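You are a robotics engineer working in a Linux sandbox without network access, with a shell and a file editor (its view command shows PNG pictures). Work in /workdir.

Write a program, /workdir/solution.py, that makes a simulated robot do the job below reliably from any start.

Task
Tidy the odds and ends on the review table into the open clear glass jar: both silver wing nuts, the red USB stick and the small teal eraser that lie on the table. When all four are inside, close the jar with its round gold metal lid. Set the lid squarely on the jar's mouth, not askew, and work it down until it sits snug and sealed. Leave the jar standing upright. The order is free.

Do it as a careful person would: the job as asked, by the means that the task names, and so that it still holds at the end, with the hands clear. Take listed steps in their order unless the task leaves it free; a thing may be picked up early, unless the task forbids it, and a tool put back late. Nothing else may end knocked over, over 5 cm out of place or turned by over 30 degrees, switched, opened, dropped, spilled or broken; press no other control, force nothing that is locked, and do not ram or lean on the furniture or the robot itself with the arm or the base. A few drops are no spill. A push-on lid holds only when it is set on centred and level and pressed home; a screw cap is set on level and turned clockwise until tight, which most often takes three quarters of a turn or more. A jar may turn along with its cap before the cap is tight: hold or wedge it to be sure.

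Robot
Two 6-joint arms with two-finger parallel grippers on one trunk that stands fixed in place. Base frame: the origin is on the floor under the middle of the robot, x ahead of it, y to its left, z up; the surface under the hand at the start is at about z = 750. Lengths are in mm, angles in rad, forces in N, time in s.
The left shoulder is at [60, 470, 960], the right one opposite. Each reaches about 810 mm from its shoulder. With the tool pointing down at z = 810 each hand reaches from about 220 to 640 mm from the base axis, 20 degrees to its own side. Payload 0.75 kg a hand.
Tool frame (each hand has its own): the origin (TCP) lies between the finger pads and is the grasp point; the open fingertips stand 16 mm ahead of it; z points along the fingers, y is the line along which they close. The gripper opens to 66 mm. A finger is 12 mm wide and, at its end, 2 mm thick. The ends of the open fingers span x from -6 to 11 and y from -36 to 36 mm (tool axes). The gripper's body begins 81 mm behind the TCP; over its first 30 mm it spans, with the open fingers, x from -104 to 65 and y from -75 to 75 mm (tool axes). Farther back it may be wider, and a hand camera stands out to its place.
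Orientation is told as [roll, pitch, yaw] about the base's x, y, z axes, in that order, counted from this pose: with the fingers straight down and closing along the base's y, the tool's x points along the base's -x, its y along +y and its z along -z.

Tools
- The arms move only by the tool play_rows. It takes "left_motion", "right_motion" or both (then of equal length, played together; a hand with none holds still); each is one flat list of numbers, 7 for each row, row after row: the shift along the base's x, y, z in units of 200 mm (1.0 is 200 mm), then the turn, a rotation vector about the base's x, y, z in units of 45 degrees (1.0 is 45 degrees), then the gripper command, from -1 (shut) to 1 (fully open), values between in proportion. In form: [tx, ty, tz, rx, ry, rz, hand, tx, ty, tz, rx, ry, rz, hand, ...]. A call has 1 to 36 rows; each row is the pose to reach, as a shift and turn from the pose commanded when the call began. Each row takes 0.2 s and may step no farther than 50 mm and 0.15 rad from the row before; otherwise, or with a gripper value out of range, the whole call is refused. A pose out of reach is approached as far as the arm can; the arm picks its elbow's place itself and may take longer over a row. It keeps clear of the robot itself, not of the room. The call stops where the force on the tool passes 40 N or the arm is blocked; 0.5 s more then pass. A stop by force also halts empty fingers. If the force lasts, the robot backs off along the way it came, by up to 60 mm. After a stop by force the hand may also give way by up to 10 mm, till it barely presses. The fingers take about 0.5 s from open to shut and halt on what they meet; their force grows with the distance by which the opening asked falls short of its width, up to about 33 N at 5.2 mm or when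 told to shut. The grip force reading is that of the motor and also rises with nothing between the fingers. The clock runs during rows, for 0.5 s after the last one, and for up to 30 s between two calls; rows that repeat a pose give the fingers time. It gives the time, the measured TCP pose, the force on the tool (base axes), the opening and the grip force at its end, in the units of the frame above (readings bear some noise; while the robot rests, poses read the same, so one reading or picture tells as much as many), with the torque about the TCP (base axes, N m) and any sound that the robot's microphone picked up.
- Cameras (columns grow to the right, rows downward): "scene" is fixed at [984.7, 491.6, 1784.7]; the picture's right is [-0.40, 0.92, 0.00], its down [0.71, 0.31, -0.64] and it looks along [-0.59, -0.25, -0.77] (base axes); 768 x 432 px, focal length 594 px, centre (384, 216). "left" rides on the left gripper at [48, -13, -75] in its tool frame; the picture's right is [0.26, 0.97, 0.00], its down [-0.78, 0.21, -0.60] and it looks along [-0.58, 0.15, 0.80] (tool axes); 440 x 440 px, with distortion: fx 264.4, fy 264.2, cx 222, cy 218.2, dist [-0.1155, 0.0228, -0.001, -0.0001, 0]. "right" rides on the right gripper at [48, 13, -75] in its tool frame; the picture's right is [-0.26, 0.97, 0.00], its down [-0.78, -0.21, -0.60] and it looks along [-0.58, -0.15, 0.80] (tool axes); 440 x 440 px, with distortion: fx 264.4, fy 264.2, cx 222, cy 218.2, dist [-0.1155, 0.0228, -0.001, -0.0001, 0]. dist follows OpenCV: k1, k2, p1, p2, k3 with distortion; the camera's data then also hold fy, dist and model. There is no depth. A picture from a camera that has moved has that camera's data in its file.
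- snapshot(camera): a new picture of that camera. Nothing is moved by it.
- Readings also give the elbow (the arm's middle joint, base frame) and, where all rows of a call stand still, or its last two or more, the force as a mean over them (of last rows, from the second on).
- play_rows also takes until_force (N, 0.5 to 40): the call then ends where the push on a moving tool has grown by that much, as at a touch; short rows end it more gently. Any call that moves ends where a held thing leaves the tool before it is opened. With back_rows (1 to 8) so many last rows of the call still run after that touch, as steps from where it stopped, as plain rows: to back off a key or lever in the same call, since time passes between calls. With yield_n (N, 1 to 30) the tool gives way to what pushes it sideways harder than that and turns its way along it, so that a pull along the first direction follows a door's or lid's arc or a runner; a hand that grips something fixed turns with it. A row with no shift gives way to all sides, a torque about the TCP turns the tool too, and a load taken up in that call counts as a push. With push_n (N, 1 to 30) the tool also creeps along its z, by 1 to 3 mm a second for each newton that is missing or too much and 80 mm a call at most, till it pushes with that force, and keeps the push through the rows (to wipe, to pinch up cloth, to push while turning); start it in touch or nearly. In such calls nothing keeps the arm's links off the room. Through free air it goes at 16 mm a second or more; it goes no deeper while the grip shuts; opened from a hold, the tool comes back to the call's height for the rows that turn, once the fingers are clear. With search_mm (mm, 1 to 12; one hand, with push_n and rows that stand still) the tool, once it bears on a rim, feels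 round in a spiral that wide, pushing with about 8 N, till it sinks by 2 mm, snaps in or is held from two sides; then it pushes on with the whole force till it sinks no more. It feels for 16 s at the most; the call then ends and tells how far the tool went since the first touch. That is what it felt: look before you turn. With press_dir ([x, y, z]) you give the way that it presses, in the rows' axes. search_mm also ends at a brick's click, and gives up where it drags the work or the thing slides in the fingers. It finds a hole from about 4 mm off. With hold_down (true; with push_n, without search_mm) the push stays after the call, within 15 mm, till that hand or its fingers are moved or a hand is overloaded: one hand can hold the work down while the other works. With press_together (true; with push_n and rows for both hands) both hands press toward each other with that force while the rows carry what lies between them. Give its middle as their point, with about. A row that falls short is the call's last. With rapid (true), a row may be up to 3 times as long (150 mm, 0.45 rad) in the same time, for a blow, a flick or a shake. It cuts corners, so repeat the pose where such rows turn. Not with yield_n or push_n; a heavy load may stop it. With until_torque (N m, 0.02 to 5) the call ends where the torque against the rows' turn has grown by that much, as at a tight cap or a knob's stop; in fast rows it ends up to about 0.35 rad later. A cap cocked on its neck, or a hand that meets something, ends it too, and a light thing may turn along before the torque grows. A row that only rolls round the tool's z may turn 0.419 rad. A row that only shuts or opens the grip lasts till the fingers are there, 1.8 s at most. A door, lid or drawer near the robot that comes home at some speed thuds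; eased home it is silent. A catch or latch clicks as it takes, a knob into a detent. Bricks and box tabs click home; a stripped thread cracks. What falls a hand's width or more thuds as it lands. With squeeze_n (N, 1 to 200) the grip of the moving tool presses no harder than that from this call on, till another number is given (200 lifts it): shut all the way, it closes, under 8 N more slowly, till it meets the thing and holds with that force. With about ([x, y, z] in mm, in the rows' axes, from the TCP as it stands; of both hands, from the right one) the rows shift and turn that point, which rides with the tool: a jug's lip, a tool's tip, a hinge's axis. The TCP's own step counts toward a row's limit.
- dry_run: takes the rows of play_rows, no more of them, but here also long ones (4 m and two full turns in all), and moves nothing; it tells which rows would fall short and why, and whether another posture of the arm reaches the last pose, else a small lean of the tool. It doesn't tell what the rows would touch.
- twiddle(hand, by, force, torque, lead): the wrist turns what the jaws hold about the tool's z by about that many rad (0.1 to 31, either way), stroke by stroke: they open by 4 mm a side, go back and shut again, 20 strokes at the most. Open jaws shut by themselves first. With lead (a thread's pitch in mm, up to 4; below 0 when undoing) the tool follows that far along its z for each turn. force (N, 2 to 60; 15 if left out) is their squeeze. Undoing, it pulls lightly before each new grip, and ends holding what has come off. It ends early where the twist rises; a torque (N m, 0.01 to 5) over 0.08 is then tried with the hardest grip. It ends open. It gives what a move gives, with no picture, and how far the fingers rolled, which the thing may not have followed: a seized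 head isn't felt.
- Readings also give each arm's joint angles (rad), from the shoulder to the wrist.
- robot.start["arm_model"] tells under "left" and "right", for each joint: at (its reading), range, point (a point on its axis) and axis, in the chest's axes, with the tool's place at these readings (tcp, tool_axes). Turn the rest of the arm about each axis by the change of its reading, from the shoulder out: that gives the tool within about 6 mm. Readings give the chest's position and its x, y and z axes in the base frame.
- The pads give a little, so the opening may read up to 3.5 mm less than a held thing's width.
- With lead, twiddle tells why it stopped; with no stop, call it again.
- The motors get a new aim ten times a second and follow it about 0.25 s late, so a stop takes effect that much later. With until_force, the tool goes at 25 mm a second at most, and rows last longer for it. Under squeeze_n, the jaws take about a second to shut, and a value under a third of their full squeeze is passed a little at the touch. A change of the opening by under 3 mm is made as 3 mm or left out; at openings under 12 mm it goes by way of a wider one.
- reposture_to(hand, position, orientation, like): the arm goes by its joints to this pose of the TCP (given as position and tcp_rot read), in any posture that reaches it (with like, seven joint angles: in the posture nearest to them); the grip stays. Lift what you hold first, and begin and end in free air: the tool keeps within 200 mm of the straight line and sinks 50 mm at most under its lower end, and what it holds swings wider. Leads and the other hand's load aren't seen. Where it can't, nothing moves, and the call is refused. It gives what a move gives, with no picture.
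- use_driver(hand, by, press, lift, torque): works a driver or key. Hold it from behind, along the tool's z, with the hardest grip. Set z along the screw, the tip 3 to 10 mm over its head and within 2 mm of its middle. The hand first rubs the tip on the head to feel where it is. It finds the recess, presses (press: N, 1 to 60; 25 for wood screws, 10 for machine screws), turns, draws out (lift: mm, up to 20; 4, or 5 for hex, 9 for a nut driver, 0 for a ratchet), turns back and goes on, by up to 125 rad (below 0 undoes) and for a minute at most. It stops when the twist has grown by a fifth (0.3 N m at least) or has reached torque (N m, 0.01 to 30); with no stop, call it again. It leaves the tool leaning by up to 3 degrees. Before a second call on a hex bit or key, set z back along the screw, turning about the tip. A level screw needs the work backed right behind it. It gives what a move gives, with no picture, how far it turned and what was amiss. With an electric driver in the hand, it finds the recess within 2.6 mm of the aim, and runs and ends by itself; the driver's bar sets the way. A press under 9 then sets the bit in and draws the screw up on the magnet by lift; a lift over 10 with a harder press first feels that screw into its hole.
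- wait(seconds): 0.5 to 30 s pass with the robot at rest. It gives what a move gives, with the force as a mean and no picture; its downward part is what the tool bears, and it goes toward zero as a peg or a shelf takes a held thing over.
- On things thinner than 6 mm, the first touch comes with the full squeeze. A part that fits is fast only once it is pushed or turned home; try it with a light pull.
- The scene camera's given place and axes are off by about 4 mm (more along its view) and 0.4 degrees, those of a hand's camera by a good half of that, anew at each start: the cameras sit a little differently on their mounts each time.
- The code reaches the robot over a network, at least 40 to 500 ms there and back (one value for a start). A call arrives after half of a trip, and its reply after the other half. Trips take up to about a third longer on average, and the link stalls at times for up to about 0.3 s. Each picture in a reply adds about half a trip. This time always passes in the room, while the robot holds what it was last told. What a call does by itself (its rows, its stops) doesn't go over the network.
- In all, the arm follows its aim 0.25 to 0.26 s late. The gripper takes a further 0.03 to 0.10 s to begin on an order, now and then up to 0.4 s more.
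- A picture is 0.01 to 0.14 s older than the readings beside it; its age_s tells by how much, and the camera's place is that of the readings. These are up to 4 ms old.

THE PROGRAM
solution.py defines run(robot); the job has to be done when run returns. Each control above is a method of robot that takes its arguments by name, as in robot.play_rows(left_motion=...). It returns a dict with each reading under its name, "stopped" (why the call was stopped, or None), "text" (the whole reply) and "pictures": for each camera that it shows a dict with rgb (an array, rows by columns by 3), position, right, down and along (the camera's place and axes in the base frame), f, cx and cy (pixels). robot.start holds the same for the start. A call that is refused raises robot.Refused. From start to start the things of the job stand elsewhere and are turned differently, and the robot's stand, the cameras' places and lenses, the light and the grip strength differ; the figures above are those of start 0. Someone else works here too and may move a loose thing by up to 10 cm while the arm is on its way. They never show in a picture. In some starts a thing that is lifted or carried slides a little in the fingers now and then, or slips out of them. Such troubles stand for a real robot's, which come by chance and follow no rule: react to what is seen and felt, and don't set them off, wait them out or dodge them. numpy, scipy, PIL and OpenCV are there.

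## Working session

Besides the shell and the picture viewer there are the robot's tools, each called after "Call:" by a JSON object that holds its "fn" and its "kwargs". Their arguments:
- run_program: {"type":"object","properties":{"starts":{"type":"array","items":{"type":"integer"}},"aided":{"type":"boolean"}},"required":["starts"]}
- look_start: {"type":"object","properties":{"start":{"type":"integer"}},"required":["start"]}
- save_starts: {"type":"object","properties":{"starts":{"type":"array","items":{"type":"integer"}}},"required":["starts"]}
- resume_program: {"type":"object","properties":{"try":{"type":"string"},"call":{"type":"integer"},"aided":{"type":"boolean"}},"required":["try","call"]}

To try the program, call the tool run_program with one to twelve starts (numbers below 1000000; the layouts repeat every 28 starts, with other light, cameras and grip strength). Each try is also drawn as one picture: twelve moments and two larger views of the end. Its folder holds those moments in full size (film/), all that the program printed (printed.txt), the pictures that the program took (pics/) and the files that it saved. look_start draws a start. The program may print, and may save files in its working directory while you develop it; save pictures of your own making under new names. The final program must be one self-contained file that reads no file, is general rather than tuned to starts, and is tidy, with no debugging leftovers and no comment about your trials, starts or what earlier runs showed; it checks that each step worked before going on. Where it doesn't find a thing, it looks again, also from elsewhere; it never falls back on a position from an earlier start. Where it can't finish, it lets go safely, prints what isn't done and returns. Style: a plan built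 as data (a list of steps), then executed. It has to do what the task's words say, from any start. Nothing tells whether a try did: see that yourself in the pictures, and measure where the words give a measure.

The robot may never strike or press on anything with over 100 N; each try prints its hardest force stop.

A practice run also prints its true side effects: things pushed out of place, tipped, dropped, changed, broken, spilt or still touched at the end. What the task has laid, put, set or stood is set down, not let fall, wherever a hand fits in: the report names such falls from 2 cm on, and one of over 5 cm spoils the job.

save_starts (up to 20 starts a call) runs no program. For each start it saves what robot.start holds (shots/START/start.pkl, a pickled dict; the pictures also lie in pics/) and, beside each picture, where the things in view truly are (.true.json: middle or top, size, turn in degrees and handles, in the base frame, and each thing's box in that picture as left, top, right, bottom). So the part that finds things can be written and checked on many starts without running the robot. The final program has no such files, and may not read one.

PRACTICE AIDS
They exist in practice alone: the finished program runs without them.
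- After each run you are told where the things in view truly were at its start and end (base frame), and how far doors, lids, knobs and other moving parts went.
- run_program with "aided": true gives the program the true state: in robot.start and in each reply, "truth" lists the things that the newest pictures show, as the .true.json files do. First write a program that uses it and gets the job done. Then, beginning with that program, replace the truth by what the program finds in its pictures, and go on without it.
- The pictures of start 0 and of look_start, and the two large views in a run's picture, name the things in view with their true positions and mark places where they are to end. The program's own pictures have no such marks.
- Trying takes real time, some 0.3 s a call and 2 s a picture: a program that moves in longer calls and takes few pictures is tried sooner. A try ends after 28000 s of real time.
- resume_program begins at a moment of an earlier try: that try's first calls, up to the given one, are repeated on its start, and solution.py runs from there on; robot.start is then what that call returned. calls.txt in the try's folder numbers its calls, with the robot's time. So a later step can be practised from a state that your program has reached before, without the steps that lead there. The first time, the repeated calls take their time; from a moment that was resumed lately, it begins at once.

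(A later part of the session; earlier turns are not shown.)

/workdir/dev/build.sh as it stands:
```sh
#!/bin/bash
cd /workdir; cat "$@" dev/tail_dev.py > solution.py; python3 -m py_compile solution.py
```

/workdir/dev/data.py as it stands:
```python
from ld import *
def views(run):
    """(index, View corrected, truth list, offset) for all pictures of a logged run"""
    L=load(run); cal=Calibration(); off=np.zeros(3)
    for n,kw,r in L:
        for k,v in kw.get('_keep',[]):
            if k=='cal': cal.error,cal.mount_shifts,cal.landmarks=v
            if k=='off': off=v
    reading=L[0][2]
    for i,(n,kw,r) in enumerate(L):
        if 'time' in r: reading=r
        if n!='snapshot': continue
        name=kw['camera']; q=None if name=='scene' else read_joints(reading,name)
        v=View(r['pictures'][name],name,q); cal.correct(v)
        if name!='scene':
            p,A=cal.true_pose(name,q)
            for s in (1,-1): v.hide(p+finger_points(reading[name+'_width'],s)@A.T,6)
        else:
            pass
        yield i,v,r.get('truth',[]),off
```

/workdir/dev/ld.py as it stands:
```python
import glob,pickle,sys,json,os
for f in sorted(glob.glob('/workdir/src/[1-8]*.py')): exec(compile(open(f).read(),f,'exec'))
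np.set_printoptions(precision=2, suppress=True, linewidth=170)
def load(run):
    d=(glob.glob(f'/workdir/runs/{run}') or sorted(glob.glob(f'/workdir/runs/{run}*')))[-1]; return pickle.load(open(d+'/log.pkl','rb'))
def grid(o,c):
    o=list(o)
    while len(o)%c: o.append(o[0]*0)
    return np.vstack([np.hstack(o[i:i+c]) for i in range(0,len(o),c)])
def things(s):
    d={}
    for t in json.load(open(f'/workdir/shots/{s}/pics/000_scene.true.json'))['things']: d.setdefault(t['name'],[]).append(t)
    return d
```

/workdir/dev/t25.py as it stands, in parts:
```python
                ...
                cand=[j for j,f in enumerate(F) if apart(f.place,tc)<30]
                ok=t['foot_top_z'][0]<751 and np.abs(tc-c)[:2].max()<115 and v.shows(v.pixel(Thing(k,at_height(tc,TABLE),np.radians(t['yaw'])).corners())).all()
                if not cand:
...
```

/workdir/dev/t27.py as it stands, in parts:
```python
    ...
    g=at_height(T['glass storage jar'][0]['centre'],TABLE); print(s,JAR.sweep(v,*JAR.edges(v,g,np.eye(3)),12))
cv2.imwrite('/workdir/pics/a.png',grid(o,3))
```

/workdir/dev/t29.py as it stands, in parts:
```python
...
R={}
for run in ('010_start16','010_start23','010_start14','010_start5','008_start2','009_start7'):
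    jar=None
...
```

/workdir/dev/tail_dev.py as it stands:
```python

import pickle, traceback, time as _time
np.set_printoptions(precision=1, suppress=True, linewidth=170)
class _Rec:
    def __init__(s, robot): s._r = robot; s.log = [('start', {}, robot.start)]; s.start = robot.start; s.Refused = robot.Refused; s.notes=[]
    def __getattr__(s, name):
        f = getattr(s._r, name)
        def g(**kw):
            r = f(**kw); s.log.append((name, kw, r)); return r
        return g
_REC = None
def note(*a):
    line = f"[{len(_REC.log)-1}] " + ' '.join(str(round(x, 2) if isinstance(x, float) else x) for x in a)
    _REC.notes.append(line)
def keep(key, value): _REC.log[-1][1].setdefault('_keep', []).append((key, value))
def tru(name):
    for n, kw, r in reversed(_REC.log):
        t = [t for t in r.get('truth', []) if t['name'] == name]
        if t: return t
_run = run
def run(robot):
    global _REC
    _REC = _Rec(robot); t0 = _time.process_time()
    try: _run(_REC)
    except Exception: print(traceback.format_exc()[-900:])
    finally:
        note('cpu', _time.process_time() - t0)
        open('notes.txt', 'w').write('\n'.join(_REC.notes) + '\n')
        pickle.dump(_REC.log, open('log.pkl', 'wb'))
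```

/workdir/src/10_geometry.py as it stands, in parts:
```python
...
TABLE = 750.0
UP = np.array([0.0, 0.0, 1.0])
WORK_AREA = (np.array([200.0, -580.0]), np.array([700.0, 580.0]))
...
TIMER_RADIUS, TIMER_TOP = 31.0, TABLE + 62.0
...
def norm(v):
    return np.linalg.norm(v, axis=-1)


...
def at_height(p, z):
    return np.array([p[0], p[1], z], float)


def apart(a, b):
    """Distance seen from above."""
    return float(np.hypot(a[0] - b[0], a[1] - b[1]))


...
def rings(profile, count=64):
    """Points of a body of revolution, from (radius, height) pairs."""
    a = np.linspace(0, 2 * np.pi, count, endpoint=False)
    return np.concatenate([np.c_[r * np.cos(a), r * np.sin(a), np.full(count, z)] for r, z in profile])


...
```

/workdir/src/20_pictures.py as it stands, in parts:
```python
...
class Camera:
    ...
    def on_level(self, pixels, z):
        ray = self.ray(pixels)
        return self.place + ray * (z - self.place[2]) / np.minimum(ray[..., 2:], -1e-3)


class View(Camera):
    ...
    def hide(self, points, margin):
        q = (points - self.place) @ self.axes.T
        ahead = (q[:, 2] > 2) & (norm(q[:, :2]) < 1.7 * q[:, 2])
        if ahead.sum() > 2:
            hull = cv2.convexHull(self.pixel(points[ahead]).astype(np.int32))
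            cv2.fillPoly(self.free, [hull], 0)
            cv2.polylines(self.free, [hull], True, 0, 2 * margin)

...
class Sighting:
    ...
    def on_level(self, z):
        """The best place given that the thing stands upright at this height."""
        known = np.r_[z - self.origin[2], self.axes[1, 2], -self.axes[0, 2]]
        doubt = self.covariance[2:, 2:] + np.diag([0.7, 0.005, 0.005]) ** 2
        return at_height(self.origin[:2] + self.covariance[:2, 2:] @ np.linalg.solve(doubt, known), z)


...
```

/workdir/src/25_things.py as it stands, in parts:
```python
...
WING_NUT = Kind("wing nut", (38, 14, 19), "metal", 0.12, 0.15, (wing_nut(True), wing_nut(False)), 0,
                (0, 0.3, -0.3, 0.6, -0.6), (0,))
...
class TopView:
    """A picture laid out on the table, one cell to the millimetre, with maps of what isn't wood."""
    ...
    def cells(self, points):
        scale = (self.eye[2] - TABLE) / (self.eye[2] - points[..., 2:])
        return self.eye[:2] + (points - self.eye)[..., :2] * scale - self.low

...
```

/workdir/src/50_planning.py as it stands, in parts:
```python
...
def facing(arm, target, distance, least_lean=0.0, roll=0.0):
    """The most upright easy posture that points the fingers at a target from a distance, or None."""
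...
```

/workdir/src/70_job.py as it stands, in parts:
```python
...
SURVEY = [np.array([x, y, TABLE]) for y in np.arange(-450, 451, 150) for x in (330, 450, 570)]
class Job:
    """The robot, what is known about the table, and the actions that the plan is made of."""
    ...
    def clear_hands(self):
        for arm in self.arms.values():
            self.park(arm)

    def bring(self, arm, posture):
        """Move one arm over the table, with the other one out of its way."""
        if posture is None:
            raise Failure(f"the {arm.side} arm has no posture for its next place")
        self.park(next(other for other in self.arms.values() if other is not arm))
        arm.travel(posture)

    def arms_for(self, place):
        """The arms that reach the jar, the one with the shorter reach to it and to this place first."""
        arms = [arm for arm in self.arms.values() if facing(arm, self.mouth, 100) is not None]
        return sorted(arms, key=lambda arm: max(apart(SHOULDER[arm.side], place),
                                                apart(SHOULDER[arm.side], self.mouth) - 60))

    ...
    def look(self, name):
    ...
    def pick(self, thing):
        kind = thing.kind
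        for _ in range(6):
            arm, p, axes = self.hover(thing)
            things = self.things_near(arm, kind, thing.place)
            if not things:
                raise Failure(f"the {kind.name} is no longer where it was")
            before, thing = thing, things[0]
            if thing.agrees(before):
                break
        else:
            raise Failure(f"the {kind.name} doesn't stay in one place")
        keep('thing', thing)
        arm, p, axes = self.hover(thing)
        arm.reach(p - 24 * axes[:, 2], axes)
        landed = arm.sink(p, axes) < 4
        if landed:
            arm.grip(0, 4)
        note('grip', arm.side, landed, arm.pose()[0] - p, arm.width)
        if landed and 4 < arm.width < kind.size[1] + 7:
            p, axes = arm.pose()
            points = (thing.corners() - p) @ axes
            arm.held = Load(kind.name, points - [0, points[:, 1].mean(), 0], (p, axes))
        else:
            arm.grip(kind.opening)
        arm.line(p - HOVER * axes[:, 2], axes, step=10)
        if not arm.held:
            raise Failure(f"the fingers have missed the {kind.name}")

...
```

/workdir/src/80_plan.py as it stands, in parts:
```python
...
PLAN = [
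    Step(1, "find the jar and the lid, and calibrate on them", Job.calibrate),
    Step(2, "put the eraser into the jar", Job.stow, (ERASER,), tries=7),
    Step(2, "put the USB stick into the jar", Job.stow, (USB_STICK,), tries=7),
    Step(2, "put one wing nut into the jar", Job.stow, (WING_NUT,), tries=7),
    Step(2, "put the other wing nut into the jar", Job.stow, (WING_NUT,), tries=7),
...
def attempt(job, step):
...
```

```bash
cd /workdir; sed -i "s/        keep('thing', thing)/        keep('thing', (thing.place, thing.yaw))/" src/70_job.py; cut -c1-230 runs/011_start44/notes.txt | sed 's/array//g'; echo; cut -c1-230 runs/011_start42/notes.txt | sed 's/array//g' | head -48
```

```text
[0] == find the jar and the lid, and calibrate on them
[30] misfit [ 0.9 10.5  0.4  0.8  0.8  2.9  2.8  0.9  0.4  0.5  1.3  0.7  4.1  0.6  1.2  0.7  0.6  0.7] [353.6  24.6 750. ] [ 471.4 -121.9  750. ]
[30] !! the pictures of the jar and the lid don't agree
[30] == find the jar and the lid, and calibrate on them
[59] misfit [ 2.1 10.3  0.3  0.2  0.5  8.5  0.4  0.6  0.4  0.5  0.5  4.5  0.2  1.   0.4  0.7  0.5  2.9  0.4  0.3  0.5  0.9  0.6  2.2  0.6  0.6] [443.7  -0.7 750. ] [ 470.7 -120.7  750. ]
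[59] == put the eraser into the jar
[61] scene eraser [(([ 408.7, -114.9]), 0.49, 0.25)]
[63] near eraser [ 408.7 -114.9] [(([ 399.6, -129.8]), 450, 0.91, 0.44, True)]
[65] near eraser [ 399.6 -129.8] [(([ 399. , -127.2]), 450, 0.8, 0.58, False)]
[69] grip right True [ 1.4 -0.4 -0.7] 20.8
[72] jar [-0.2  0.2  0. ] right 0.97 0.81
[80] release [-3.6  0.1  0.7] 20.8 [ -2.3   1.7 -15.2]
[82] == put the USB stick into the jar
[84] scene USB stick [(([517.1, 266.7]), 0.63, 0.14), (([ 307.4, -440.2]), 0.57, 0.14)]
[86] near USB stick [517.1 266.7] [(([515.8, 266.9]), 180, 0.87, 0.35, True)]
[88] near USB stick [515.8 266.9] [(([516.3, 266.2]), 183, 0.92, 0.51, True)]
[92] grip left True [-1.5  0.1 -0.6] 16.8
[95] jar [0.1 0.2 0. ] left 0.92 0.84
[98] release [-0.6  1.8 -0.8] 16.8 [  2.3  -1.6 -25.7]
[100] == put one wing nut into the jar
[102] scene wing nut [(([384.4, 108.4]), 0.76, 0.37), (([461.3,  91.6]), 0.75, 0.4), (([638.7,  -8.5]), 0.72, 0.39), (([ 370.5, -449. ]), 0.69, 0.18)]
[104] near wing nut [384.4 108.4] [(([457.6,  88.9]), 174, 0.92, 0.31, True), (([379.6, 105. ]), 0, 0.88, 0.25, True)]
[106] near wing nut [379.6 105. ] [(([378.6, 105.3]), 0, 0.88, 0.26, True), (([456.7,  89.5]), 171, 0.86, 0.29, False)]
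[111] grip left True [ 0.7  0.3 -0.3] 11.6
[114] jar [-0.  0.  0.] left 0.88 0.86
[120] release [-1.6  0.6 -1.6] 11.6 [  7.1 -10.  -25.9]
[122] == put the other wing nut into the jar
[124] scene wing nut [(([461.3,  91.6]), 0.75, 0.4), (([638.7,  -8.5]), 0.72, 0.39), (([ 370.5, -449. ]), 0.7, 0.18), (([ 414.9, -569.3]), 0.69, 0.26)]
[126] near wing nut [461.3  91.6] [(([458.3,  89. ]), -6, 0.88, 0.26, True), (([598.2, 202.2]), 24, 0.78, 0.33, False)]
[128] near wing nut [458.3  89. ] [(([458.3,  88.8]), 174, 0.85, 0.28, True)]
[132] grip left True [-1.  -1.4 -0.8] 11.6
[135] jar [ 0.4 -0.1  0. ] left 0.91 0.85
[140] release [-1.   1.2 -2.2] 11.6 [  9.3 -11.8 -27.5]
[142] == set the lid on the jar
[145] jar [-0.4 -0.3  0. ] right 0.93 0.91
[149] lid right [ 0.3  0.7 -0.2] [-0.1  0.2  0. ] 0.94 0.71 1.0
[154] lid grip [-0.1 -0.9 -1. ] 24.8
[156] lid right [-2.2 -2.5  1.4] [-0.1 -1.  -0. ] 0.81 0.5 0.82
[156] hold [ 2.8 -6.1 45.1] [  0.7  98.8 -15.4]
[164] lid right [1.1 0.8 0.5] [-6.3  5.1 -0. ] 0.89 0.52 0.82
[164] hold [ 2.8 -6.1 49.7] [  0.7  98.6 -16.8]
[168] lid right [1.2 0.6 0.4] [-6.8  5.7 -0. ] 0.89 0.54 0.82
[168] hold [ 2.7 -6.2 49.5] [  0.5  98.6 -16.9]
[170] lid down [ 1.2  1.1 -0.8] 24.4
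[173] == square the lid in the jar's mouth
[177] lid right [ 2.3  2.2 -2. ] [ 0.7 -0.7  0. ] 0.98 0.76 1.0
[177] == press the lid home
[182] free [ 4.7 -5.6  5.8] [-1.1  0.3  3.3]
[183] push 3 [-1.8  1.   4.6] [-0.9  0.5  2.4] 
[184] push 6 [ 2.5 -3.1  7. ] [-2.3  0.2  1.8] snap
[187] lid left [-1.7 -2.4 -3.1] [-0.3 -0.4  0. ] 0.95 0.68 1.0
[187] == take the hands clear
[188] cpu 32.66

[0] == find the jar and the lid, and calibrate on them
[30] misfit [3.  0.8 1.  1.5 0.9 2.2 0.7 1.5 0.8 3.2 1.1 6.9 5.4 1.2 0.3 0.9 0.5 0.7 0.9 1.  0.6 0.9 0.8 1.3 2.6 0.8] [391.4 -28.9 750. ] [ 523.9 -168.2  750. ]
[30] == put the eraser into the jar
[32] scene eraser [(([ 438.5, -272.7]), 0.48, 0.33)]
[34] near eraser [ 438.5 -272.7] [(([ 462.5, -249.7]), 54, 0.9, 0.56, True)]
[36] near eraser [ 462.5 -249.7] [(([ 462.3, -249.9]), 54, 0.9, 0.61, True)]
[41] grip right True [-0.4  0.3 -0.5] 20.9
[44] jar [0.3 0.  0. ] right 1.0 0.59
[47] release [-1.1 -1.9 -0.4] 20.9 [ -1.4  -2.3 -25.2]
[49] == put the USB stick into the jar
[51] scene USB stick [(([378.7, 308.1]), 0.82, 0.41), (([338.6, 134.3]), 0.4, 0.12)]
[53] near USB stick [378.7 308.1] [(([372.7, 304.6]), 285, 0.87, 0.49, True)]
[55] near USB stick [372.7 304.6] [(([372.7, 303.1]), 285, 0.82, 0.49, True)]
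[60] grip left True [-1.3  0.9 -1. ] 16.9
[63] jar [-0.3 -0.1  0. ] left 0.94 0.82
[67] release [-0.7  1.8 -0.4] 16.9 [  1.9  -2.  -19.7]
[69] == put one wing nut into the jar
[71] scene wing nut [(([581.7,  47.9]), 0.83, 0.24), (([685.5, -57.8]), 0.74, 0.22), (([333.9, 163.9]), 0.72, 0.26), (([ 512.6, -549.2]), 0.71, 0.23)]
[73] near wing nut [581.7  47.9] [(([574. ,  48.1]), 240, 0.83, 0.28, True), (([681.8, -54.2]), 141, 0.76, 0.32, True), (([680.9,   3.8]), 93, 0.64, 0.29, True), (([685.7,  60.9]), 285, 0.64, 0.31, False), (arr
[75] near wing nut [574.   48.1] [(([574.2,  51.3]), 243, 0.78, 0.3, True), (([681.,   4.]), 96, 0.65, 0.22, False)]
[79] grip left True [-1.1 -0.2  0.3] 11.6
[82] jar [0.2 0.2 0. ] left 0.93 0.84
[85] release [-0.7  3.3  0.3] 11.6 [  6.3  -7.3 -29.2]
[87] == put the other wing nut into the jar
[89] scene wing nut [(([686.5, -58.8]), 0.74, 0.22), (([333.9, 163.9]), 0.73, 0.26), (([ 512.6, -549.2]), 0.71, 0.22), (([485.9, 166.5]), 0.7, 0.25)]
[91] near wing nut [686.5 -58.8] [(([684. , -59.4]), 147, 0.79, 0.39, True), (([682., -12.]), 243, 0.72, 0.29, False)]
[91] !! no hand can get at the wing nut
[91] == put the other wing nut into the jar
[93] scene wing nut [(([686.5, -58.8]), 0.74, 0.22), (([ 512.6, -549.2]), 0.71, 0.23), (([333.9, 163.9]), 0.7, 0.26), (([485.9, 166.5]), 0.7, 0.25)]
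[95] near wing nut [686.5 -58.8] [(([683.8, -58.4]), 147, 0.79, 0.39, True), (([685.7,  -9.7]), 93, 0.75, 0.31, False)]
[95] !! no hand can get at the wing nut
[95] == put the other wing nut into the jar
[97] scene wing nut [(([686.5, -58.8]), 0.75, 0.22), (([333.9, 163.9]), 0.72, 0.26), (([ 512.6, -549.2]), 0.71, 0.23), (([485.9, 166.5]), 0.7, 0.25)]
[99] near wing nut [686.5 -58.8] [(([683. , -59.4]), 147, 0.79, 0.39, True), (([680.1, -13. ]), 69, 0.73, 0.3, False)]
[99] !! no hand can get at the wing nut
[99] == put the other wing nut into the jar
[101] scene wing nut [(([686.5, -58.8]), 0.74, 0.22), (([ 512.6, -549.2]), 0.71, 0.23), (([333.9, 163.9]), 0.71, 0.26), (([485.9, 166.5]), 0.7, 0.25)]
[103] near wing nut [686.5 -58.8] [(([682.9, -59.5]), 147, 0.79, 0.39, True), (([680.9, -12.2]), 72, 0.74, 0.3, False)]
[103] !! no hand can get at the wing nut
[103] == put the other wing nut into the jar
[105] scene wing nut [(([686.5, -58.8]), 0.74, 0.22), (([333.9, 163.9]), 0.72, 0.26), (([ 512.6, -549.2]), 0.71, 0.23), (([485.9, 166.5]), 0.7, 0.25)]
[107] near wing nut [686.5 -58.8] [(([682.8, -59.5]), 147, 0.8, 0.39, True), (([684.8, -10.7]), 93, 0.74, 0.31, False)]
[107] !! no hand can get at the wing nut
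[107] == put the other wing nut into the jar
[109] scene wing nut [(([686.5, -58.8]), 0.75, 0.22), (([334.9, 163.9]), 0.74, 0.26), (([ 512.6, -549.2]), 0.71, 0.22), (([485.9, 166.5]), 0.7, 0.25)]
[111] near wing nut [686.5 -58.8] [(([683. , -59.4]), 147, 0.79, 0.39, True), (([681., -12.]), 63, 0.72, 0.3, False)]
[111] !! no hand can get at the wing nut
[111] == put the other wing nut into the jar
```

View /workdir/runs/011_start44/film.png

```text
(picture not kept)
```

```bash
cd /workdir; cat > dev/x5.py <<'E'
def run(robot):
    job = Job(robot)
    attempt(job, PLAN[0])
    job.clear_hands()
    keep('posts', (job.jar.place, job.timer.place))
    things = job.things(job.look('scene'), WING_NUT, *WORK_AREA)
    places = [t.place for t in things[:9]] + [p for p in SURVEY if p[0] == 570]
    for place in sorted(places, key=lambda p: p[1]):
        arm = next((arm for arm in job.arms_for(place) if facing(arm, place, 135) is not None), None)
        if arm is None: continue
        try:
            job.bring(arm, facing(arm, place, 135)); job.look(arm.side); keep('place', place)
        except Failure as f: note(f)
E
dev/build.sh src/[1-8]*.py dev/x5.py
```

```text
(no output)
```

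Call:
{"fn": "run_program", "kwargs": {"starts": [11,26,42,34,20,38], "aided": true}}

```text
start 11: the program ran to its end; ended at 166 s after 66 calls; force stops 0; side effects: none; picture: runs/012_start11/film.png
truly, at the start (base frame, mm): wing nut middle [277.0, 185.0, 760.0], turned -130.0 degrees; glass storage jar middle [293.0, -24.0, 797.0], turned -157.0 degrees; wing nut middle [383.0, 133.0, 760.0], turned -169.0 degrees; usb stick middle [443.0, 304.0, 754.0], turned 120.0 degrees; eraser middle [297.0, -268.0, 756.0], turned -7.0 degrees; lid middle [420.0, -170.0, 825.0], turned -90.0 degrees; dial middle [420.0, -170.0, 798.0], turned to 0.0 degrees (shut 0.0, open 355.0); kitchen timer middle [420.0, -170.0, 767.0], turned -90.0 degrees; calliper slider middle [583.0, 106.0, 757.0], slid to 12.0 (shut 0.0, open 145.0); tare button middle [594.0, 204.0, 768.0], slid to -0.0 (shut 0.0, open 2.0); digital calliper middle [574.0, 49.0, 754.0], turned -90.0 degrees; padlock middle [590.0, -150.0, 757.0], turned -70.0 degrees; scale power button middle [594.0, 296.0, 768.0], slid to -0.0 (shut 0.0, open 2.0); index card middle [575.0, -280.0, 751.0], turned -87.0 degrees; digital scale middle [650.0, 250.0, 760.0], turned -90.0 degrees
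truly, at the end (base frame, mm): wing nut middle [277.0, 185.0, 760.0], turned -130.0 degrees; glass storage jar middle [293.0, -24.0, 797.0], turned -157.0 degrees; wing nut middle [383.0, 133.0, 760.0], turned -169.0 degrees; usb stick middle [443.0, 304.0, 754.0], turned 120.0 degrees; eraser middle [297.0, -268.0, 756.0], turned -7.0 degrees; small carton lid middle [651.0, 549.0, 779.0], turned to -0.0 degrees (shut 0.0, open 150.0); carton middle [650.0, 547.0, 765.0], turned -26.0 degrees; scale power button middle [594.0, 296.0, 768.0], slid to -0.0 (shut 0.0, open 2.0); pocket clip middle [773.0, 502.0, 752.0], turned -94.0 degrees; zip bag middle [780.0, 497.0, 754.0], its own corners [[765.0, 531.0, 752.0], [757.0, 469.0, 754.0], [797.0, 465.0, 755.0], [803.0, 527.0, 755.0]], 100% lying open; digital scale middle [650.0, 250.0, 760.0], turned -90.0 degrees; steel parts dish middle [805.0, 250.0, 765.0], turned -90.0 degrees; table cloth middle [821.0, 700.0, 750.0], its own corners [[549.0, 994.0, 751.0], [539.0, 386.0, 751.0], [1092.0, 393.0, 751.0], [1095.0, 1007.0, 751.0]], 100% lying open; lid middle [420.0, -170.0, 825.0], turned -90.0 degrees; rubber stamp middle [580.0, -430.0, 785.0], turned -90.0 degrees; dial middle [420.0, -170.0, 798.0], turned to 0.0 degrees (shut 0.0, open 355.0)
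truly, parts that move: dial turns from 0 (shut) to 355 (open) degrees: 0 at the start, 0 to 0 on the way, 0 at the end; calliper slider slides from 0 (shut) to 145 (open) mm: 12 at the start, 12 to 12 on the way, 12 at the end; tare button slides from 0 (shut) to 2 (open) mm: -0 at the start, -0 to -0 on the way, -0 at the end; scale power button slides from 0 (shut) to 2 (open) mm: -0 at the start, -0 to -0 on the way, -0 at the end; small carton lid turns from 0 (shut) to 150 (open) degrees: -0 at the start, -0 to -0 on the way, -0 at the end; ink pad lid turns from 0 (shut) to 150 (open) degrees: -0 at the start, -0 to -0 on the way, -0 at the end; torch button slides from 0 (shut) to 2 (open) mm: -0 at the start, -0 to -0 on the way, -0 at the end; turntable button slides from 0 (shut) to 2 (open) mm: -0 at the start, -0 to -0 on the way, -0 at the end

start 26: the program ran to its end; ended at 138 s after 65 calls; force stops 0; side effects: none; picture: runs/012_start26/film.png
truly, at the start (base frame, mm): wing nut middle [453.0, 188.0, 760.0], turned -125.0 degrees; glass storage jar middle [379.0, 32.0, 797.0], turned 89.0 degrees; wing nut middle [291.0, 193.0, 760.0], turned 13.0 degrees; usb stick middle [373.0, 398.0, 754.0], turned -136.0 degrees; eraser middle [299.0, -364.0, 756.0], turned -131.0 degrees; lid middle [420.0, -170.0, 825.0], turned -90.0 degrees; dial middle [420.0, -170.0, 798.0], turned to 0.0 degrees (shut 0.0, open 355.0); kitchen timer middle [420.0, -170.0, 767.0], turned -90.0 degrees; tare button middle [594.0, 204.0, 768.0], slid to -0.0 (shut 0.0, open 2.0); calliper slider middle [583.0, 106.0, 757.0], slid to 12.0 (shut 0.0, open 145.0); padlock middle [590.0, -150.0, 757.0], turned -70.0 degrees; scale power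 button middle [594.0, 296.0, 768.0], slid to -0.0 (shut 0.0, open 2.0); digital calliper middle [574.0, 49.0, 754.0], turned -90.0 degrees
truly, at the end (base frame, mm): wing nut middle [453.0, 188.0, 760.0], turned -125.0 degrees; glass storage jar middle [379.0, 32.0, 797.0], turned 89.0 degrees; wing nut middle [291.0, 193.0, 760.0], turned 13.0 degrees; usb stick middle [373.0, 398.0, 754.0], turned -136.0 degrees; eraser middle [299.0, -364.0, 756.0], turned -131.0 degrees; small carton lid middle [651.0, 549.0, 779.0], turned to -0.0 degrees (shut 0.0, open 150.0); carton middle [650.0, 547.0, 765.0], turned -26.0 degrees; scale power button middle [594.0, 296.0, 768.0], slid to -0.0 (shut 0.0, open 2.0); pocket clip middle [773.0, 502.0, 752.0], turned -94.0 degrees; digital scale middle [650.0, 250.0, 760.0], turned -90.0 degrees; zip bag middle [781.0, 497.0, 754.0], its own corners [[765.0, 531.0, 752.0], [757.0, 469.0, 754.0], [797.0, 465.0, 755.0], [803.0, 527.0, 755.0]], 100% lying open; tare button middle [594.0, 204.0, 768.0], slid to -0.0 (shut 0.0, open 2.0); steel parts dish middle [805.0, 250.0, 765.0], turned -90.0 degrees; calliper slider middle [583.0, 106.0, 757.0], slid to 12.0 (shut 0.0, open 145.0); table cloth middle [821.0, 700.0, 750.0], its own corners [[549.0, 994.0, 751.0], [539.0, 386.0, 751.0], [1092.0, 393.0, 751.0], [1095.0, 1007.0, 751.0]], 100% lying open; lid middle [420.0, -170.0, 825.0], turned -90.0 degrees
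truly, parts that move: dial turns from 0 (shut) to 355 (open) degrees: 0 at the start, 0 to 0 on the way, 0 at the end; tare button slides from 0 (shut) to 2 (open) mm: -0 at the start, -0 to -0 on the way, -0 at the end; calliper slider slides from 0 (shut) to 145 (open) mm: 12 at the start, 12 to 12 on the way, 12 at the end; scale power button slides from 0 (shut) to 2 (open) mm: -0 at the start, -0 to -0 on the way, -0 at the end; small carton lid turns from 0 (shut) to 150 (open) degrees: -0 at the start, -0 to -0 on the way, -0 at the end; ink pad lid turns from 0 (shut) to 150 (open) degrees: -0 at the start, -0 to -0 on the way, -0 at the end; torch button slides from 0 (shut) to 2 (open) mm: -0 at the start, -0 to -0 on the way, -0 at the end; turntable button slides from 0 (shut) to 2 (open) mm: -0 at the start, -0 to -0 on the way, -0 at the end

start 42: the program ran to its end; ended at 158 s after 65 calls; force stops 0; side effects: none; picture: runs/012_start42/film.png
truly, at the start (base frame, mm): wing nut middle [573.0, 45.0, 760.0], turned -120.0 degrees; glass storage jar middle [388.0, -30.0, 797.0], turned 108.0 degrees; wing nut middle [476.0, 164.0, 760.0], turned 65.0 degrees; usb stick middle [372.0, 306.0, 754.0], turned -75.0 degrees; eraser middle [457.0, -253.0, 756.0], turned 53.0 degrees; lid middle [520.0, -170.0, 825.0], turned -90.0 degrees; dial middle [520.0, -170.0, 798.0], turned to 0.0 degrees (shut 0.0, open 355.0); kitchen timer middle [520.0, -170.0, 767.0], turned -90.0 degrees; tare button middle [694.0, 204.0, 768.0], slid to -0.0 (shut 0.0, open 2.0); calliper slider middle [683.0, 106.0, 757.0], slid to 12.0 (shut 0.0, open 145.0); scale power button middle [694.0, 296.0, 768.0], slid to -0.0 (shut 0.0, open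 2.0); digital calliper middle [674.0, 49.0, 754.0], turned -90.0 degrees
truly, at the end (base frame, mm): wing nut middle [573.0, 45.0, 760.0], turned -120.0 degrees; glass storage jar middle [429.0, -120.0, 797.0], turned 108.0 degrees; wing nut middle [476.0, 164.0, 760.0], turned 65.0 degrees; usb stick middle [372.0, 306.0, 754.0], turned -75.0 degrees; eraser middle [457.0, -253.0, 756.0], turned 53.0 degrees; small carton lid middle [751.0, 549.0, 779.0], turned to -0.0 degrees (shut 0.0, open 150.0); carton middle [750.0, 547.0, 765.0], turned -26.0 degrees; digital scale middle [750.0, 250.0, 760.0], turned -90.0 degrees; pocket clip middle [873.0, 502.0, 752.0], turned -94.0 degrees; zip bag middle [880.0, 497.0, 754.0], its own corners [[865.0, 531.0, 752.0], [857.0, 469.0, 754.0], [897.0, 465.0, 755.0], [903.0, 527.0, 755.0]], 100% lying open; steel parts dish middle [905.0, 250.0, 765.0], turned -90.0 degrees; digital calliper middle [674.0, 49.0, 754.0], turned -90.0 degrees; lid middle [520.0, -170.0, 825.0], turned -90.0 degrees; dial middle [520.0, -170.0, 798.0], turned to 0.0 degrees (shut 0.0, open 355.0); table cloth middle [921.0, 700.0, 750.0], its own corners [[649.0, 994.0, 751.0], [639.0, 386.0, 751.0], [1192.0, 393.0, 751.0], [1195.0, 1007.0, 751.0]], 100% lying open
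truly, parts that move: dial turns from 0 (shut) to 355 (open) degrees: 0 at the start, 0 to 0 on the way, 0 at the end; tare button slides from 0 (shut) to 2 (open) mm: -0 at the start, -0 to -0 on the way, -0 at the end; calliper slider slides from 0 (shut) to 145 (open) mm: 12 at the start, 12 to 12 on the way, 12 at the end; scale power button slides from 0 (shut) to 2 (open) mm: -0 at the start, -0 to -0 on the way, -0 at the end; ink pad lid turns from 0 (shut) to 150 (open) degrees: -0 at the start, -0 to -0 on the way, -0 at the end; torch button slides from 0 (shut) to 2 (open) mm: -0 at the start, -0 to -0 on the way, -0 at the end; turntable button slides from 0 (shut) to 2 (open) mm: -0 at the start, -0 to -0 on the way, -0 at the end; small carton lid turns from 0 (shut) to 150 (open) degrees: -0 at the start, -0 to -0 on the way, -0 at the end

start 34: the program ran to its end; ended at 214 s after 94 calls; force stops 0; side effects: none; picture: runs/012_start34/film.png
truly, at the start (base frame, mm): wing nut middle [417.0, 169.0, 760.0], turned -4.0 degrees; glass storage jar middle [385.0, -29.0, 797.0], turned -156.0 degrees; wing nut middle [408.0, 288.0, 760.0], turned 34.0 degrees; usb stick middle [500.0, 171.0, 754.0], turned -1.0 degrees; eraser middle [504.0, -359.0, 756.0], turned 95.0 degrees; lid middle [470.0, -170.0, 825.0], turned -90.0 degrees; dial middle [470.0, -170.0, 798.0], turned to 0.0 degrees (shut 0.0, open 355.0); kitchen timer middle [470.0, -170.0, 767.0], turned -90.0 degrees; padlock middle [640.0, -150.0, 757.0], turned -70.0 degrees; calliper slider middle [633.0, 106.0, 757.0], slid to 12.0 (shut 0.0, open 145.0); digital calliper middle [624.0, 49.0, 754.0], turned -90.0 degrees; tare button middle [644.0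, 204.0, 768.0], slid to -0.0 (shut 0.0, open 2.0); index card middle [625.0, -280.0, 751.0], turned -87.0 degrees; scale power button middle [644.0, 296.0, 768.0], slid to -0.0 (shut 0.0, open 2.0)
truly, at the end (base frame, mm): wing nut middle [417.0, 169.0, 760.0], turned -4.0 degrees; glass storage jar middle [416.0, -73.0, 797.0], turned -156.0 degrees; usb stick middle [500.0, 171.0, 754.0], turned -1.0 degrees; eraser middle [504.0, -359.0, 756.0], turned 95.0 degrees; small carton lid middle [701.0, 549.0, 779.0], turned to -0.0 degrees (shut 0.0, open 150.0); carton middle [700.0, 547.0, 765.0], turned -26.0 degrees; digital scale middle [700.0, 250.0, 760.0], turned -90.0 degrees; tare button middle [644.0, 204.0, 768.0], slid to -0.0 (shut 0.0, open 2.0); pocket clip middle [823.0, 502.0, 752.0], turned -94.0 degrees; zip bag middle [830.0, 497.0, 754.0], its own corners [[815.0, 531.0, 752.0], [807.0, 469.0, 754.0], [847.0, 465.0, 755.0], [853.0, 527.0, 755.0]], 100% lying open; calliper slider middle [633.0, 106.0, 757.0], slid to 12.0 (shut 0.0, open 145.0); steel parts dish middle [855.0, 250.0, 765.0], turned -90.0 degrees; lid middle [470.0, -170.0, 825.0], turned -90.0 degrees; table cloth middle [871.0, 700.0, 750.0], its own corners [[599.0, 994.0, 751.0], [589.0, 386.0, 751.0], [1142.0, 393.0, 751.0], [1145.0, 1007.0, 751.0]], 100% lying open; digital calliper middle [624.0, 49.0, 754.0], turned -90.0 degrees; dial middle [470.0, -170.0, 798.0], turned to 0.0 degrees (shut 0.0, open 355.0)
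truly, parts that move: dial turns from 0 (shut) to 355 (open) degrees: 0 at the start, 0 to 0 on the way, 0 at the end; calliper slider slides from 0 (shut) to 145 (open) mm: 12 at the start, 12 to 12 on the way, 12 at the end; tare button slides from 0 (shut) to 2 (open) mm: -0 at the start, -0 to -0 on the way, -0 at the end; scale power button slides from 0 (shut) to 2 (open) mm: -0 at the start, -0 to -0 on the way, -0 at the end; ink pad lid turns from 0 (shut) to 150 (open) degrees: -0 at the start, -0 to -0 on the way, -0 at the end; torch button slides from 0 (shut) to 2 (open) mm: -0 at the start, -0 to -0 on the way, -0 at the end; small carton lid turns from 0 (shut) to 150 (open) degrees: -0 at the start, -0 to -0 on the way, -0 at the end
Trying to find the jar and the lid, and calibrate on them: the pictures of the jar and the lid don't agree.

start 20: the program ran to its end; ended at 150 s after 64 calls; force stops 0; side effects: none; picture: runs/012_start20/film.png
truly, at the start (base frame, mm): wing nut middle [508.0, 86.0, 760.0], turned 7.0 degrees; glass storage jar middle [478.0, -23.0, 797.0], turned 91.0 degrees; wing nut middle [496.0, 183.0, 760.0], turned -13.0 degrees; usb stick middle [542.0, 329.0, 754.0], turned 105.0 degrees; eraser middle [412.0, -343.0, 756.0], turned -42.0 degrees; lid middle [470.0, -170.0, 825.0], turned -90.0 degrees; dial middle [470.0, -170.0, 798.0], turned to 0.0 degrees (shut 0.0, open 355.0); kitchen timer middle [470.0, -170.0, 767.0], turned -90.0 degrees; calliper slider middle [633.0, 106.0, 757.0], slid to 12.0 (shut 0.0, open 145.0); tare button middle [644.0, 204.0, 768.0], slid to -0.0 (shut 0.0, open 2.0); padlock middle [640.0, -150.0, 757.0], turned -70.0 degrees; digital calliper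 middle [624.0, 49.0, 754.0], turned -90.0 degrees; index card middle [625.0, -280.0, 751.0], turned -87.0 degrees; scale power button middle [644.0, 296.0, 768.0], slid to -0.0 (shut 0.0, open 2.0)
truly, at the end (base frame, mm): wing nut middle [508.0, 86.0, 760.0], turned 7.0 degrees; glass storage jar middle [478.0, -23.0, 797.0], turned 91.0 degrees; wing nut middle [496.0, 183.0, 760.0], turned -13.0 degrees; usb stick middle [542.0, 329.0, 754.0], turned 105.0 degrees; eraser middle [412.0, -343.0, 756.0], turned -42.0 degrees; small carton lid middle [701.0, 549.0, 779.0], turned to -0.0 degrees (shut 0.0, open 150.0); scale power button middle [644.0, 296.0, 768.0], slid to -0.0 (shut 0.0, open 2.0); carton middle [700.0, 547.0, 765.0], turned -26.0 degrees; digital scale middle [700.0, 250.0, 760.0], turned -90.0 degrees; tare button middle [644.0, 204.0, 768.0], slid to -0.0 (shut 0.0, open 2.0); pocket clip middle [823.0, 502.0, 752.0], turned -94.0 degrees; zip bag middle [831.0, 497.0, 754.0], its own corners [[815.0, 531.0, 752.0], [807.0, 469.0, 754.0], [847.0, 465.0, 755.0], [853.0, 527.0, 755.0]], 100% lying open; calliper slider middle [633.0, 106.0, 757.0], slid to 12.0 (shut 0.0, open 145.0); lid middle [470.0, -170.0, 825.0], turned -90.0 degrees; table cloth middle [871.0, 700.0, 750.0], its own corners [[599.0, 994.0, 751.0], [589.0, 386.0, 751.0], [1142.0, 393.0, 751.0], [1145.0, 1007.0, 751.0]], 100% lying open; digital calliper middle [624.0, 49.0, 754.0], turned -90.0 degrees
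truly, parts that move: dial turns from 0 (shut) to 355 (open) degrees: 0 at the start, 0 to 0 on the way, 0 at the end; calliper slider slides from 0 (shut) to 145 (open) mm: 12 at the start, 12 to 12 on the way, 12 at the end; tare button slides from 0 (shut) to 2 (open) mm: -0 at the start, -0 to -0 on the way, -0 at the end; scale power button slides from 0 (shut) to 2 (open) mm: -0 at the start, -0 to -0 on the way, -0 at the end; torch button slides from 0 (shut) to 2 (open) mm: -0 at the start, -0 to -0 on the way, -0 at the end; ink pad lid turns from 0 (shut) to 150 (open) degrees: -0 at the start, -0 to -0 on the way, -0 at the end; turntable button slides from 0 (shut) to 2 (open) mm: -0 at the start, -0 to -0 on the way, -0 at the end; small carton lid turns from 0 (shut) to 150 (open) degrees: -0 at the start, -0 to -0 on the way, -0 at the end

start 38: the program ran to its end; ended at 143 s after 65 calls; force stops 0; side effects: none; picture: runs/012_start38/film.png
truly, at the start (base frame, mm): wing nut middle [505.0, 121.0, 760.0], turned -176.0 degrees; glass storage jar middle [376.0, -42.0, 797.0], turned 86.0 degrees; wing nut middle [377.0, 203.0, 760.0], turned -145.0 degrees; usb stick middle [510.0, 341.0, 754.0], turned 86.0 degrees; eraser middle [471.0, -299.0, 756.0], turned -84.0 degrees; lid middle [520.0, -170.0, 825.0], turned -90.0 degrees; dial middle [520.0, -170.0, 798.0], turned to 0.0 degrees (shut 0.0, open 355.0); kitchen timer middle [520.0, -170.0, 767.0], turned -90.0 degrees; calliper slider middle [683.0, 106.0, 757.0], slid to 12.0 (shut 0.0, open 145.0)
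truly, at the end (base frame, mm): wing nut middle [505.0, 121.0, 760.0], turned -176.0 degrees; glass storage jar middle [376.0, -42.0, 797.0], turned 86.0 degrees; wing nut middle [377.0, 203.0, 760.0], turned -145.0 degrees; usb stick middle [510.0, 341.0, 754.0], turned 86.0 degrees; eraser middle [471.0, -299.0, 756.0], turned -84.0 degrees; scale power button middle [694.0, 296.0, 768.0], slid to -0.0 (shut 0.0, open 2.0); small carton lid middle [751.0, 549.0, 779.0], turned to -0.0 degrees (shut 0.0, open 150.0); carton middle [750.0, 547.0, 765.0], turned -26.0 degrees; digital scale middle [750.0, 250.0, 760.0], turned -90.0 degrees; tare button middle [694.0, 204.0, 768.0], slid to -0.0 (shut 0.0, open 2.0); pocket clip middle [873.0, 502.0, 752.0], turned -94.0 degrees; zip bag middle [880.0, 497.0, 754.0], its own corners [[865.0, 531.0, 752.0], [857.0, 469.0, 754.0], [897.0, 465.0, 755.0], [903.0, 527.0, 755.0]], 100% lying open; calliper slider middle [683.0, 106.0, 757.0], slid to 12.0 (shut 0.0, open 145.0); steel parts dish middle [905.0, 250.0, 765.0], turned -90.0 degrees; lid middle [520.0, -170.0, 825.0], turned -90.0 degrees; digital calliper middle [674.0, 49.0, 754.0], turned -90.0 degrees
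truly, parts that move: dial turns from 0 (shut) to 355 (open) degrees: 0 at the start, 0 to 0 on the way, 0 at the end; calliper slider slides from 0 (shut) to 145 (open) mm: 12 at the start, 12 to 12 on the way, 12 at the end; ink pad lid turns from 0 (shut) to 150 (open) degrees: -0 at the start, -0 to -0 on the way, -0 at the end; torch button slides from 0 (shut) to 2 (open) mm: -0 at the start, -0 to -0 on the way, -0 at the end; tare button slides from 0 (shut) to 2 (open) mm: -0 at the start, -0 to -0 on the way, -0 at the end; scale power button slides from 0 (shut) to 2 (open) mm: -0 at the start, -0 to -0 on the way, -0 at the end; turntable button slides from 0 (shut) to 2 (open) mm: -0 at the start, -0 to -0 on the way, -0 at the end; small carton lid turns from 0 (shut) to 150 (open) degrees: -0 at the start, -0 to -0 on the way, -0 at the end
```

```bash
cd /workdir/dev; cat > moved.py <<'E'
from ld import *
for run in sys.argv[1:]:
    L=load(run); last={}; t=0; rd=L[0][2]
    for i,(n,kw,r) in enumerate(L):
        if 'time' in r: rd=r
        for th in r.get('truth',[]):
            if th['name'] in ('glass storage jar','lid','eraser','usb stick','kitchen timer'):
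                c=np.array(th['centre'])
                if th['name'] in last and norm(c-last[th['name']][0])>2: print(run,last[th['name']][1],'->',i,round(rd['time']),th['name'],last[th['name']][0],c,'L',np.round(rd['left_position']),'R',np.round(rd['right_position']))
                last[th['name']]=(c,i)
E
python3 moved.py 012_start42 012_start34; grep -h misfit ../runs/012*/notes.txt | cut -c1-200
cat > t31.py <<'E'
from data import *
P=[];N=[]
for run in sorted(os.path.basename(d) for d in glob.glob('../runs/012_*'))+['010_start16','010_start23','010_start14','010_start5']:
    L=load(run); cal0=[i for i,(n,kw,r) in enumerate(L) if any(k=='cal' for k,v in kw.get('_keep',[]))][-1]
    timer=[t for t in L[0][2]['truth'] if t['name']=='lid'][0]['centre']
    for i,v,T,off in views(run):
        if v.name=='scene' or i<cal0: continue
        jar=[t for t in T if t['name']=='glass storage jar']
        if jar: v.hide(at_height(jar[0]['centre'],TABLE)+off+rings([(44,0),(44,45)]),2)
        v.hide(at_height(timer,TABLE)+rings([(33,0),(33,62)]),3); v.hide(at_height(timer,TIMER_TOP)+rings([(44,0),(44,25)]),3)
        c=v.on_level(np.array([222,130.]),TABLE)
        if norm(c-v.place)>330: continue
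        tv=TopView(v,c-140,c+140)
        for f in tv.things(WING_NUT):
            if not f.plain or not f.whole: continue
            ts=[t for t in T if t['name']=='wing nut' and apart(np.array(t['centre'])+off,f.place)<20]
            if ts and ts[0]['foot_top_z'][0]>751: continue
            k=np.round(tv.cells(f.place+7*UP)).astype(int); crop=np.pad(tv.rgb*tv.free[...,None],((50,50),(50,50),(0,0)))[k[0]:k[0]+100,k[1]:k[1]+100]
            (P if ts else N).append((run,i,f.place,f.yaw,f.score,float(f.strength),norm(f.place-v.place),crop,f.info))
pickle.dump((P,N),open('/tmp/PN.pkl','wb')); print(len(P),len(N))
def sheet(X):
    o=[]
    for x in X:
        im=x[7][...,::-1].copy(); cv2.putText(im,f'{x[4]:.2f} {x[6]:.0f}',(1,9),0,.33,(0,255,255)); o.append(im)
    return grid(o,13)
cv2.imwrite('/workdir/pics/a.png',np.vstack([sheet(sorted(P,key=lambda x:x[4])[:39]),np.full((8,1300,3),255,np.uint8),sheet(sorted(N,key=lambda x:-x[4])[:52])]))
E
python3 t31.py
```

```text
012_start42 15 -> 16 53 glass storage jar [388. -30. 797.] [ 429. -120.  797.] L [ 278.  470. 1005.] R [ 621. -269.  953.]
012_start34 7 -> 8 26 glass storage jar [385. -29. 797.] [416. -73. 797.] L [ 278.  472. 1005.] R [ 441. -215.  946.]
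[30] misfit [5.  9.5 3.  0.6 3.1 0.4 3.5 0.4 2.8 2.4 0.7 0.3 1.7 0.9 1.1 1.3 1.1 1.1 0.5 0.8 1.7] [291.7 -27.4 750. ] [ 417.4 -174.1  750. ]
[31] misfit [4.6 7.7 0.4 0.9 0.5 0.7 0.3 0.8 0.5 0.5 0.5 0.5 0.4 0.5 1.1 0.4 0.5 0.4 0.9 0.3 0.5 0.7 0.5 0.6 0.9] [482.1 -22.  750. ] [ 474.2 -169.3  750. ]
[30] misfit [5.3 4.4 2.4 0.7 0.3 0.5 2.5 0.6 2.6 2.3 1.  4.7 0.4 0.8 2.4 0.7 0.5 0.4 1.  0.5 1.1 1.1] [380.5  30.2 750. ] [ 420.6 -172.   750. ]
[30] misfit [11.   1.  23.9  1.5 38.8  9.6  1.6  1.3  2.7 30.7  4.1  7.  39.3  2.2 45.9  1.8  0.6  1.1] [399.6 -38.  750. ] [ 473.9 -165.4  750. ]
[59] misfit [1.5 0.5 0.8 0.9 1.3 1.7 0.5 0.7 0.6 2.2 0.9 1.  0.3 4.2 1.  9.4 2.8 0.4 1.  0.7 4.9 0.3 0.7 0.6 0.9] [420. -70. 750.] [ 473.4 -166.8  750. ]
[30] misfit [1.9 9.  0.7 1.5 0.5 3.1 0.5 1.  0.9 2.2 0.8 0.7 0.9 0.7 0.6 0.8 0.8 1.4 0.9 1.7 0.9 0.9 1.8 0.6] [370.  -41.2 750. ] [ 514.1 -168.7  750. ]
[30] misfit [2.8 0.8 5.7 1.1 1.  2.2 0.7 1.3 0.7 2.9 1.5 6.2 1.3 0.9 0.9 1.  0.9 1.4 0.9] [394.6 -29.2 750. ] [ 525.9 -168.9  750. ]
51 148
```

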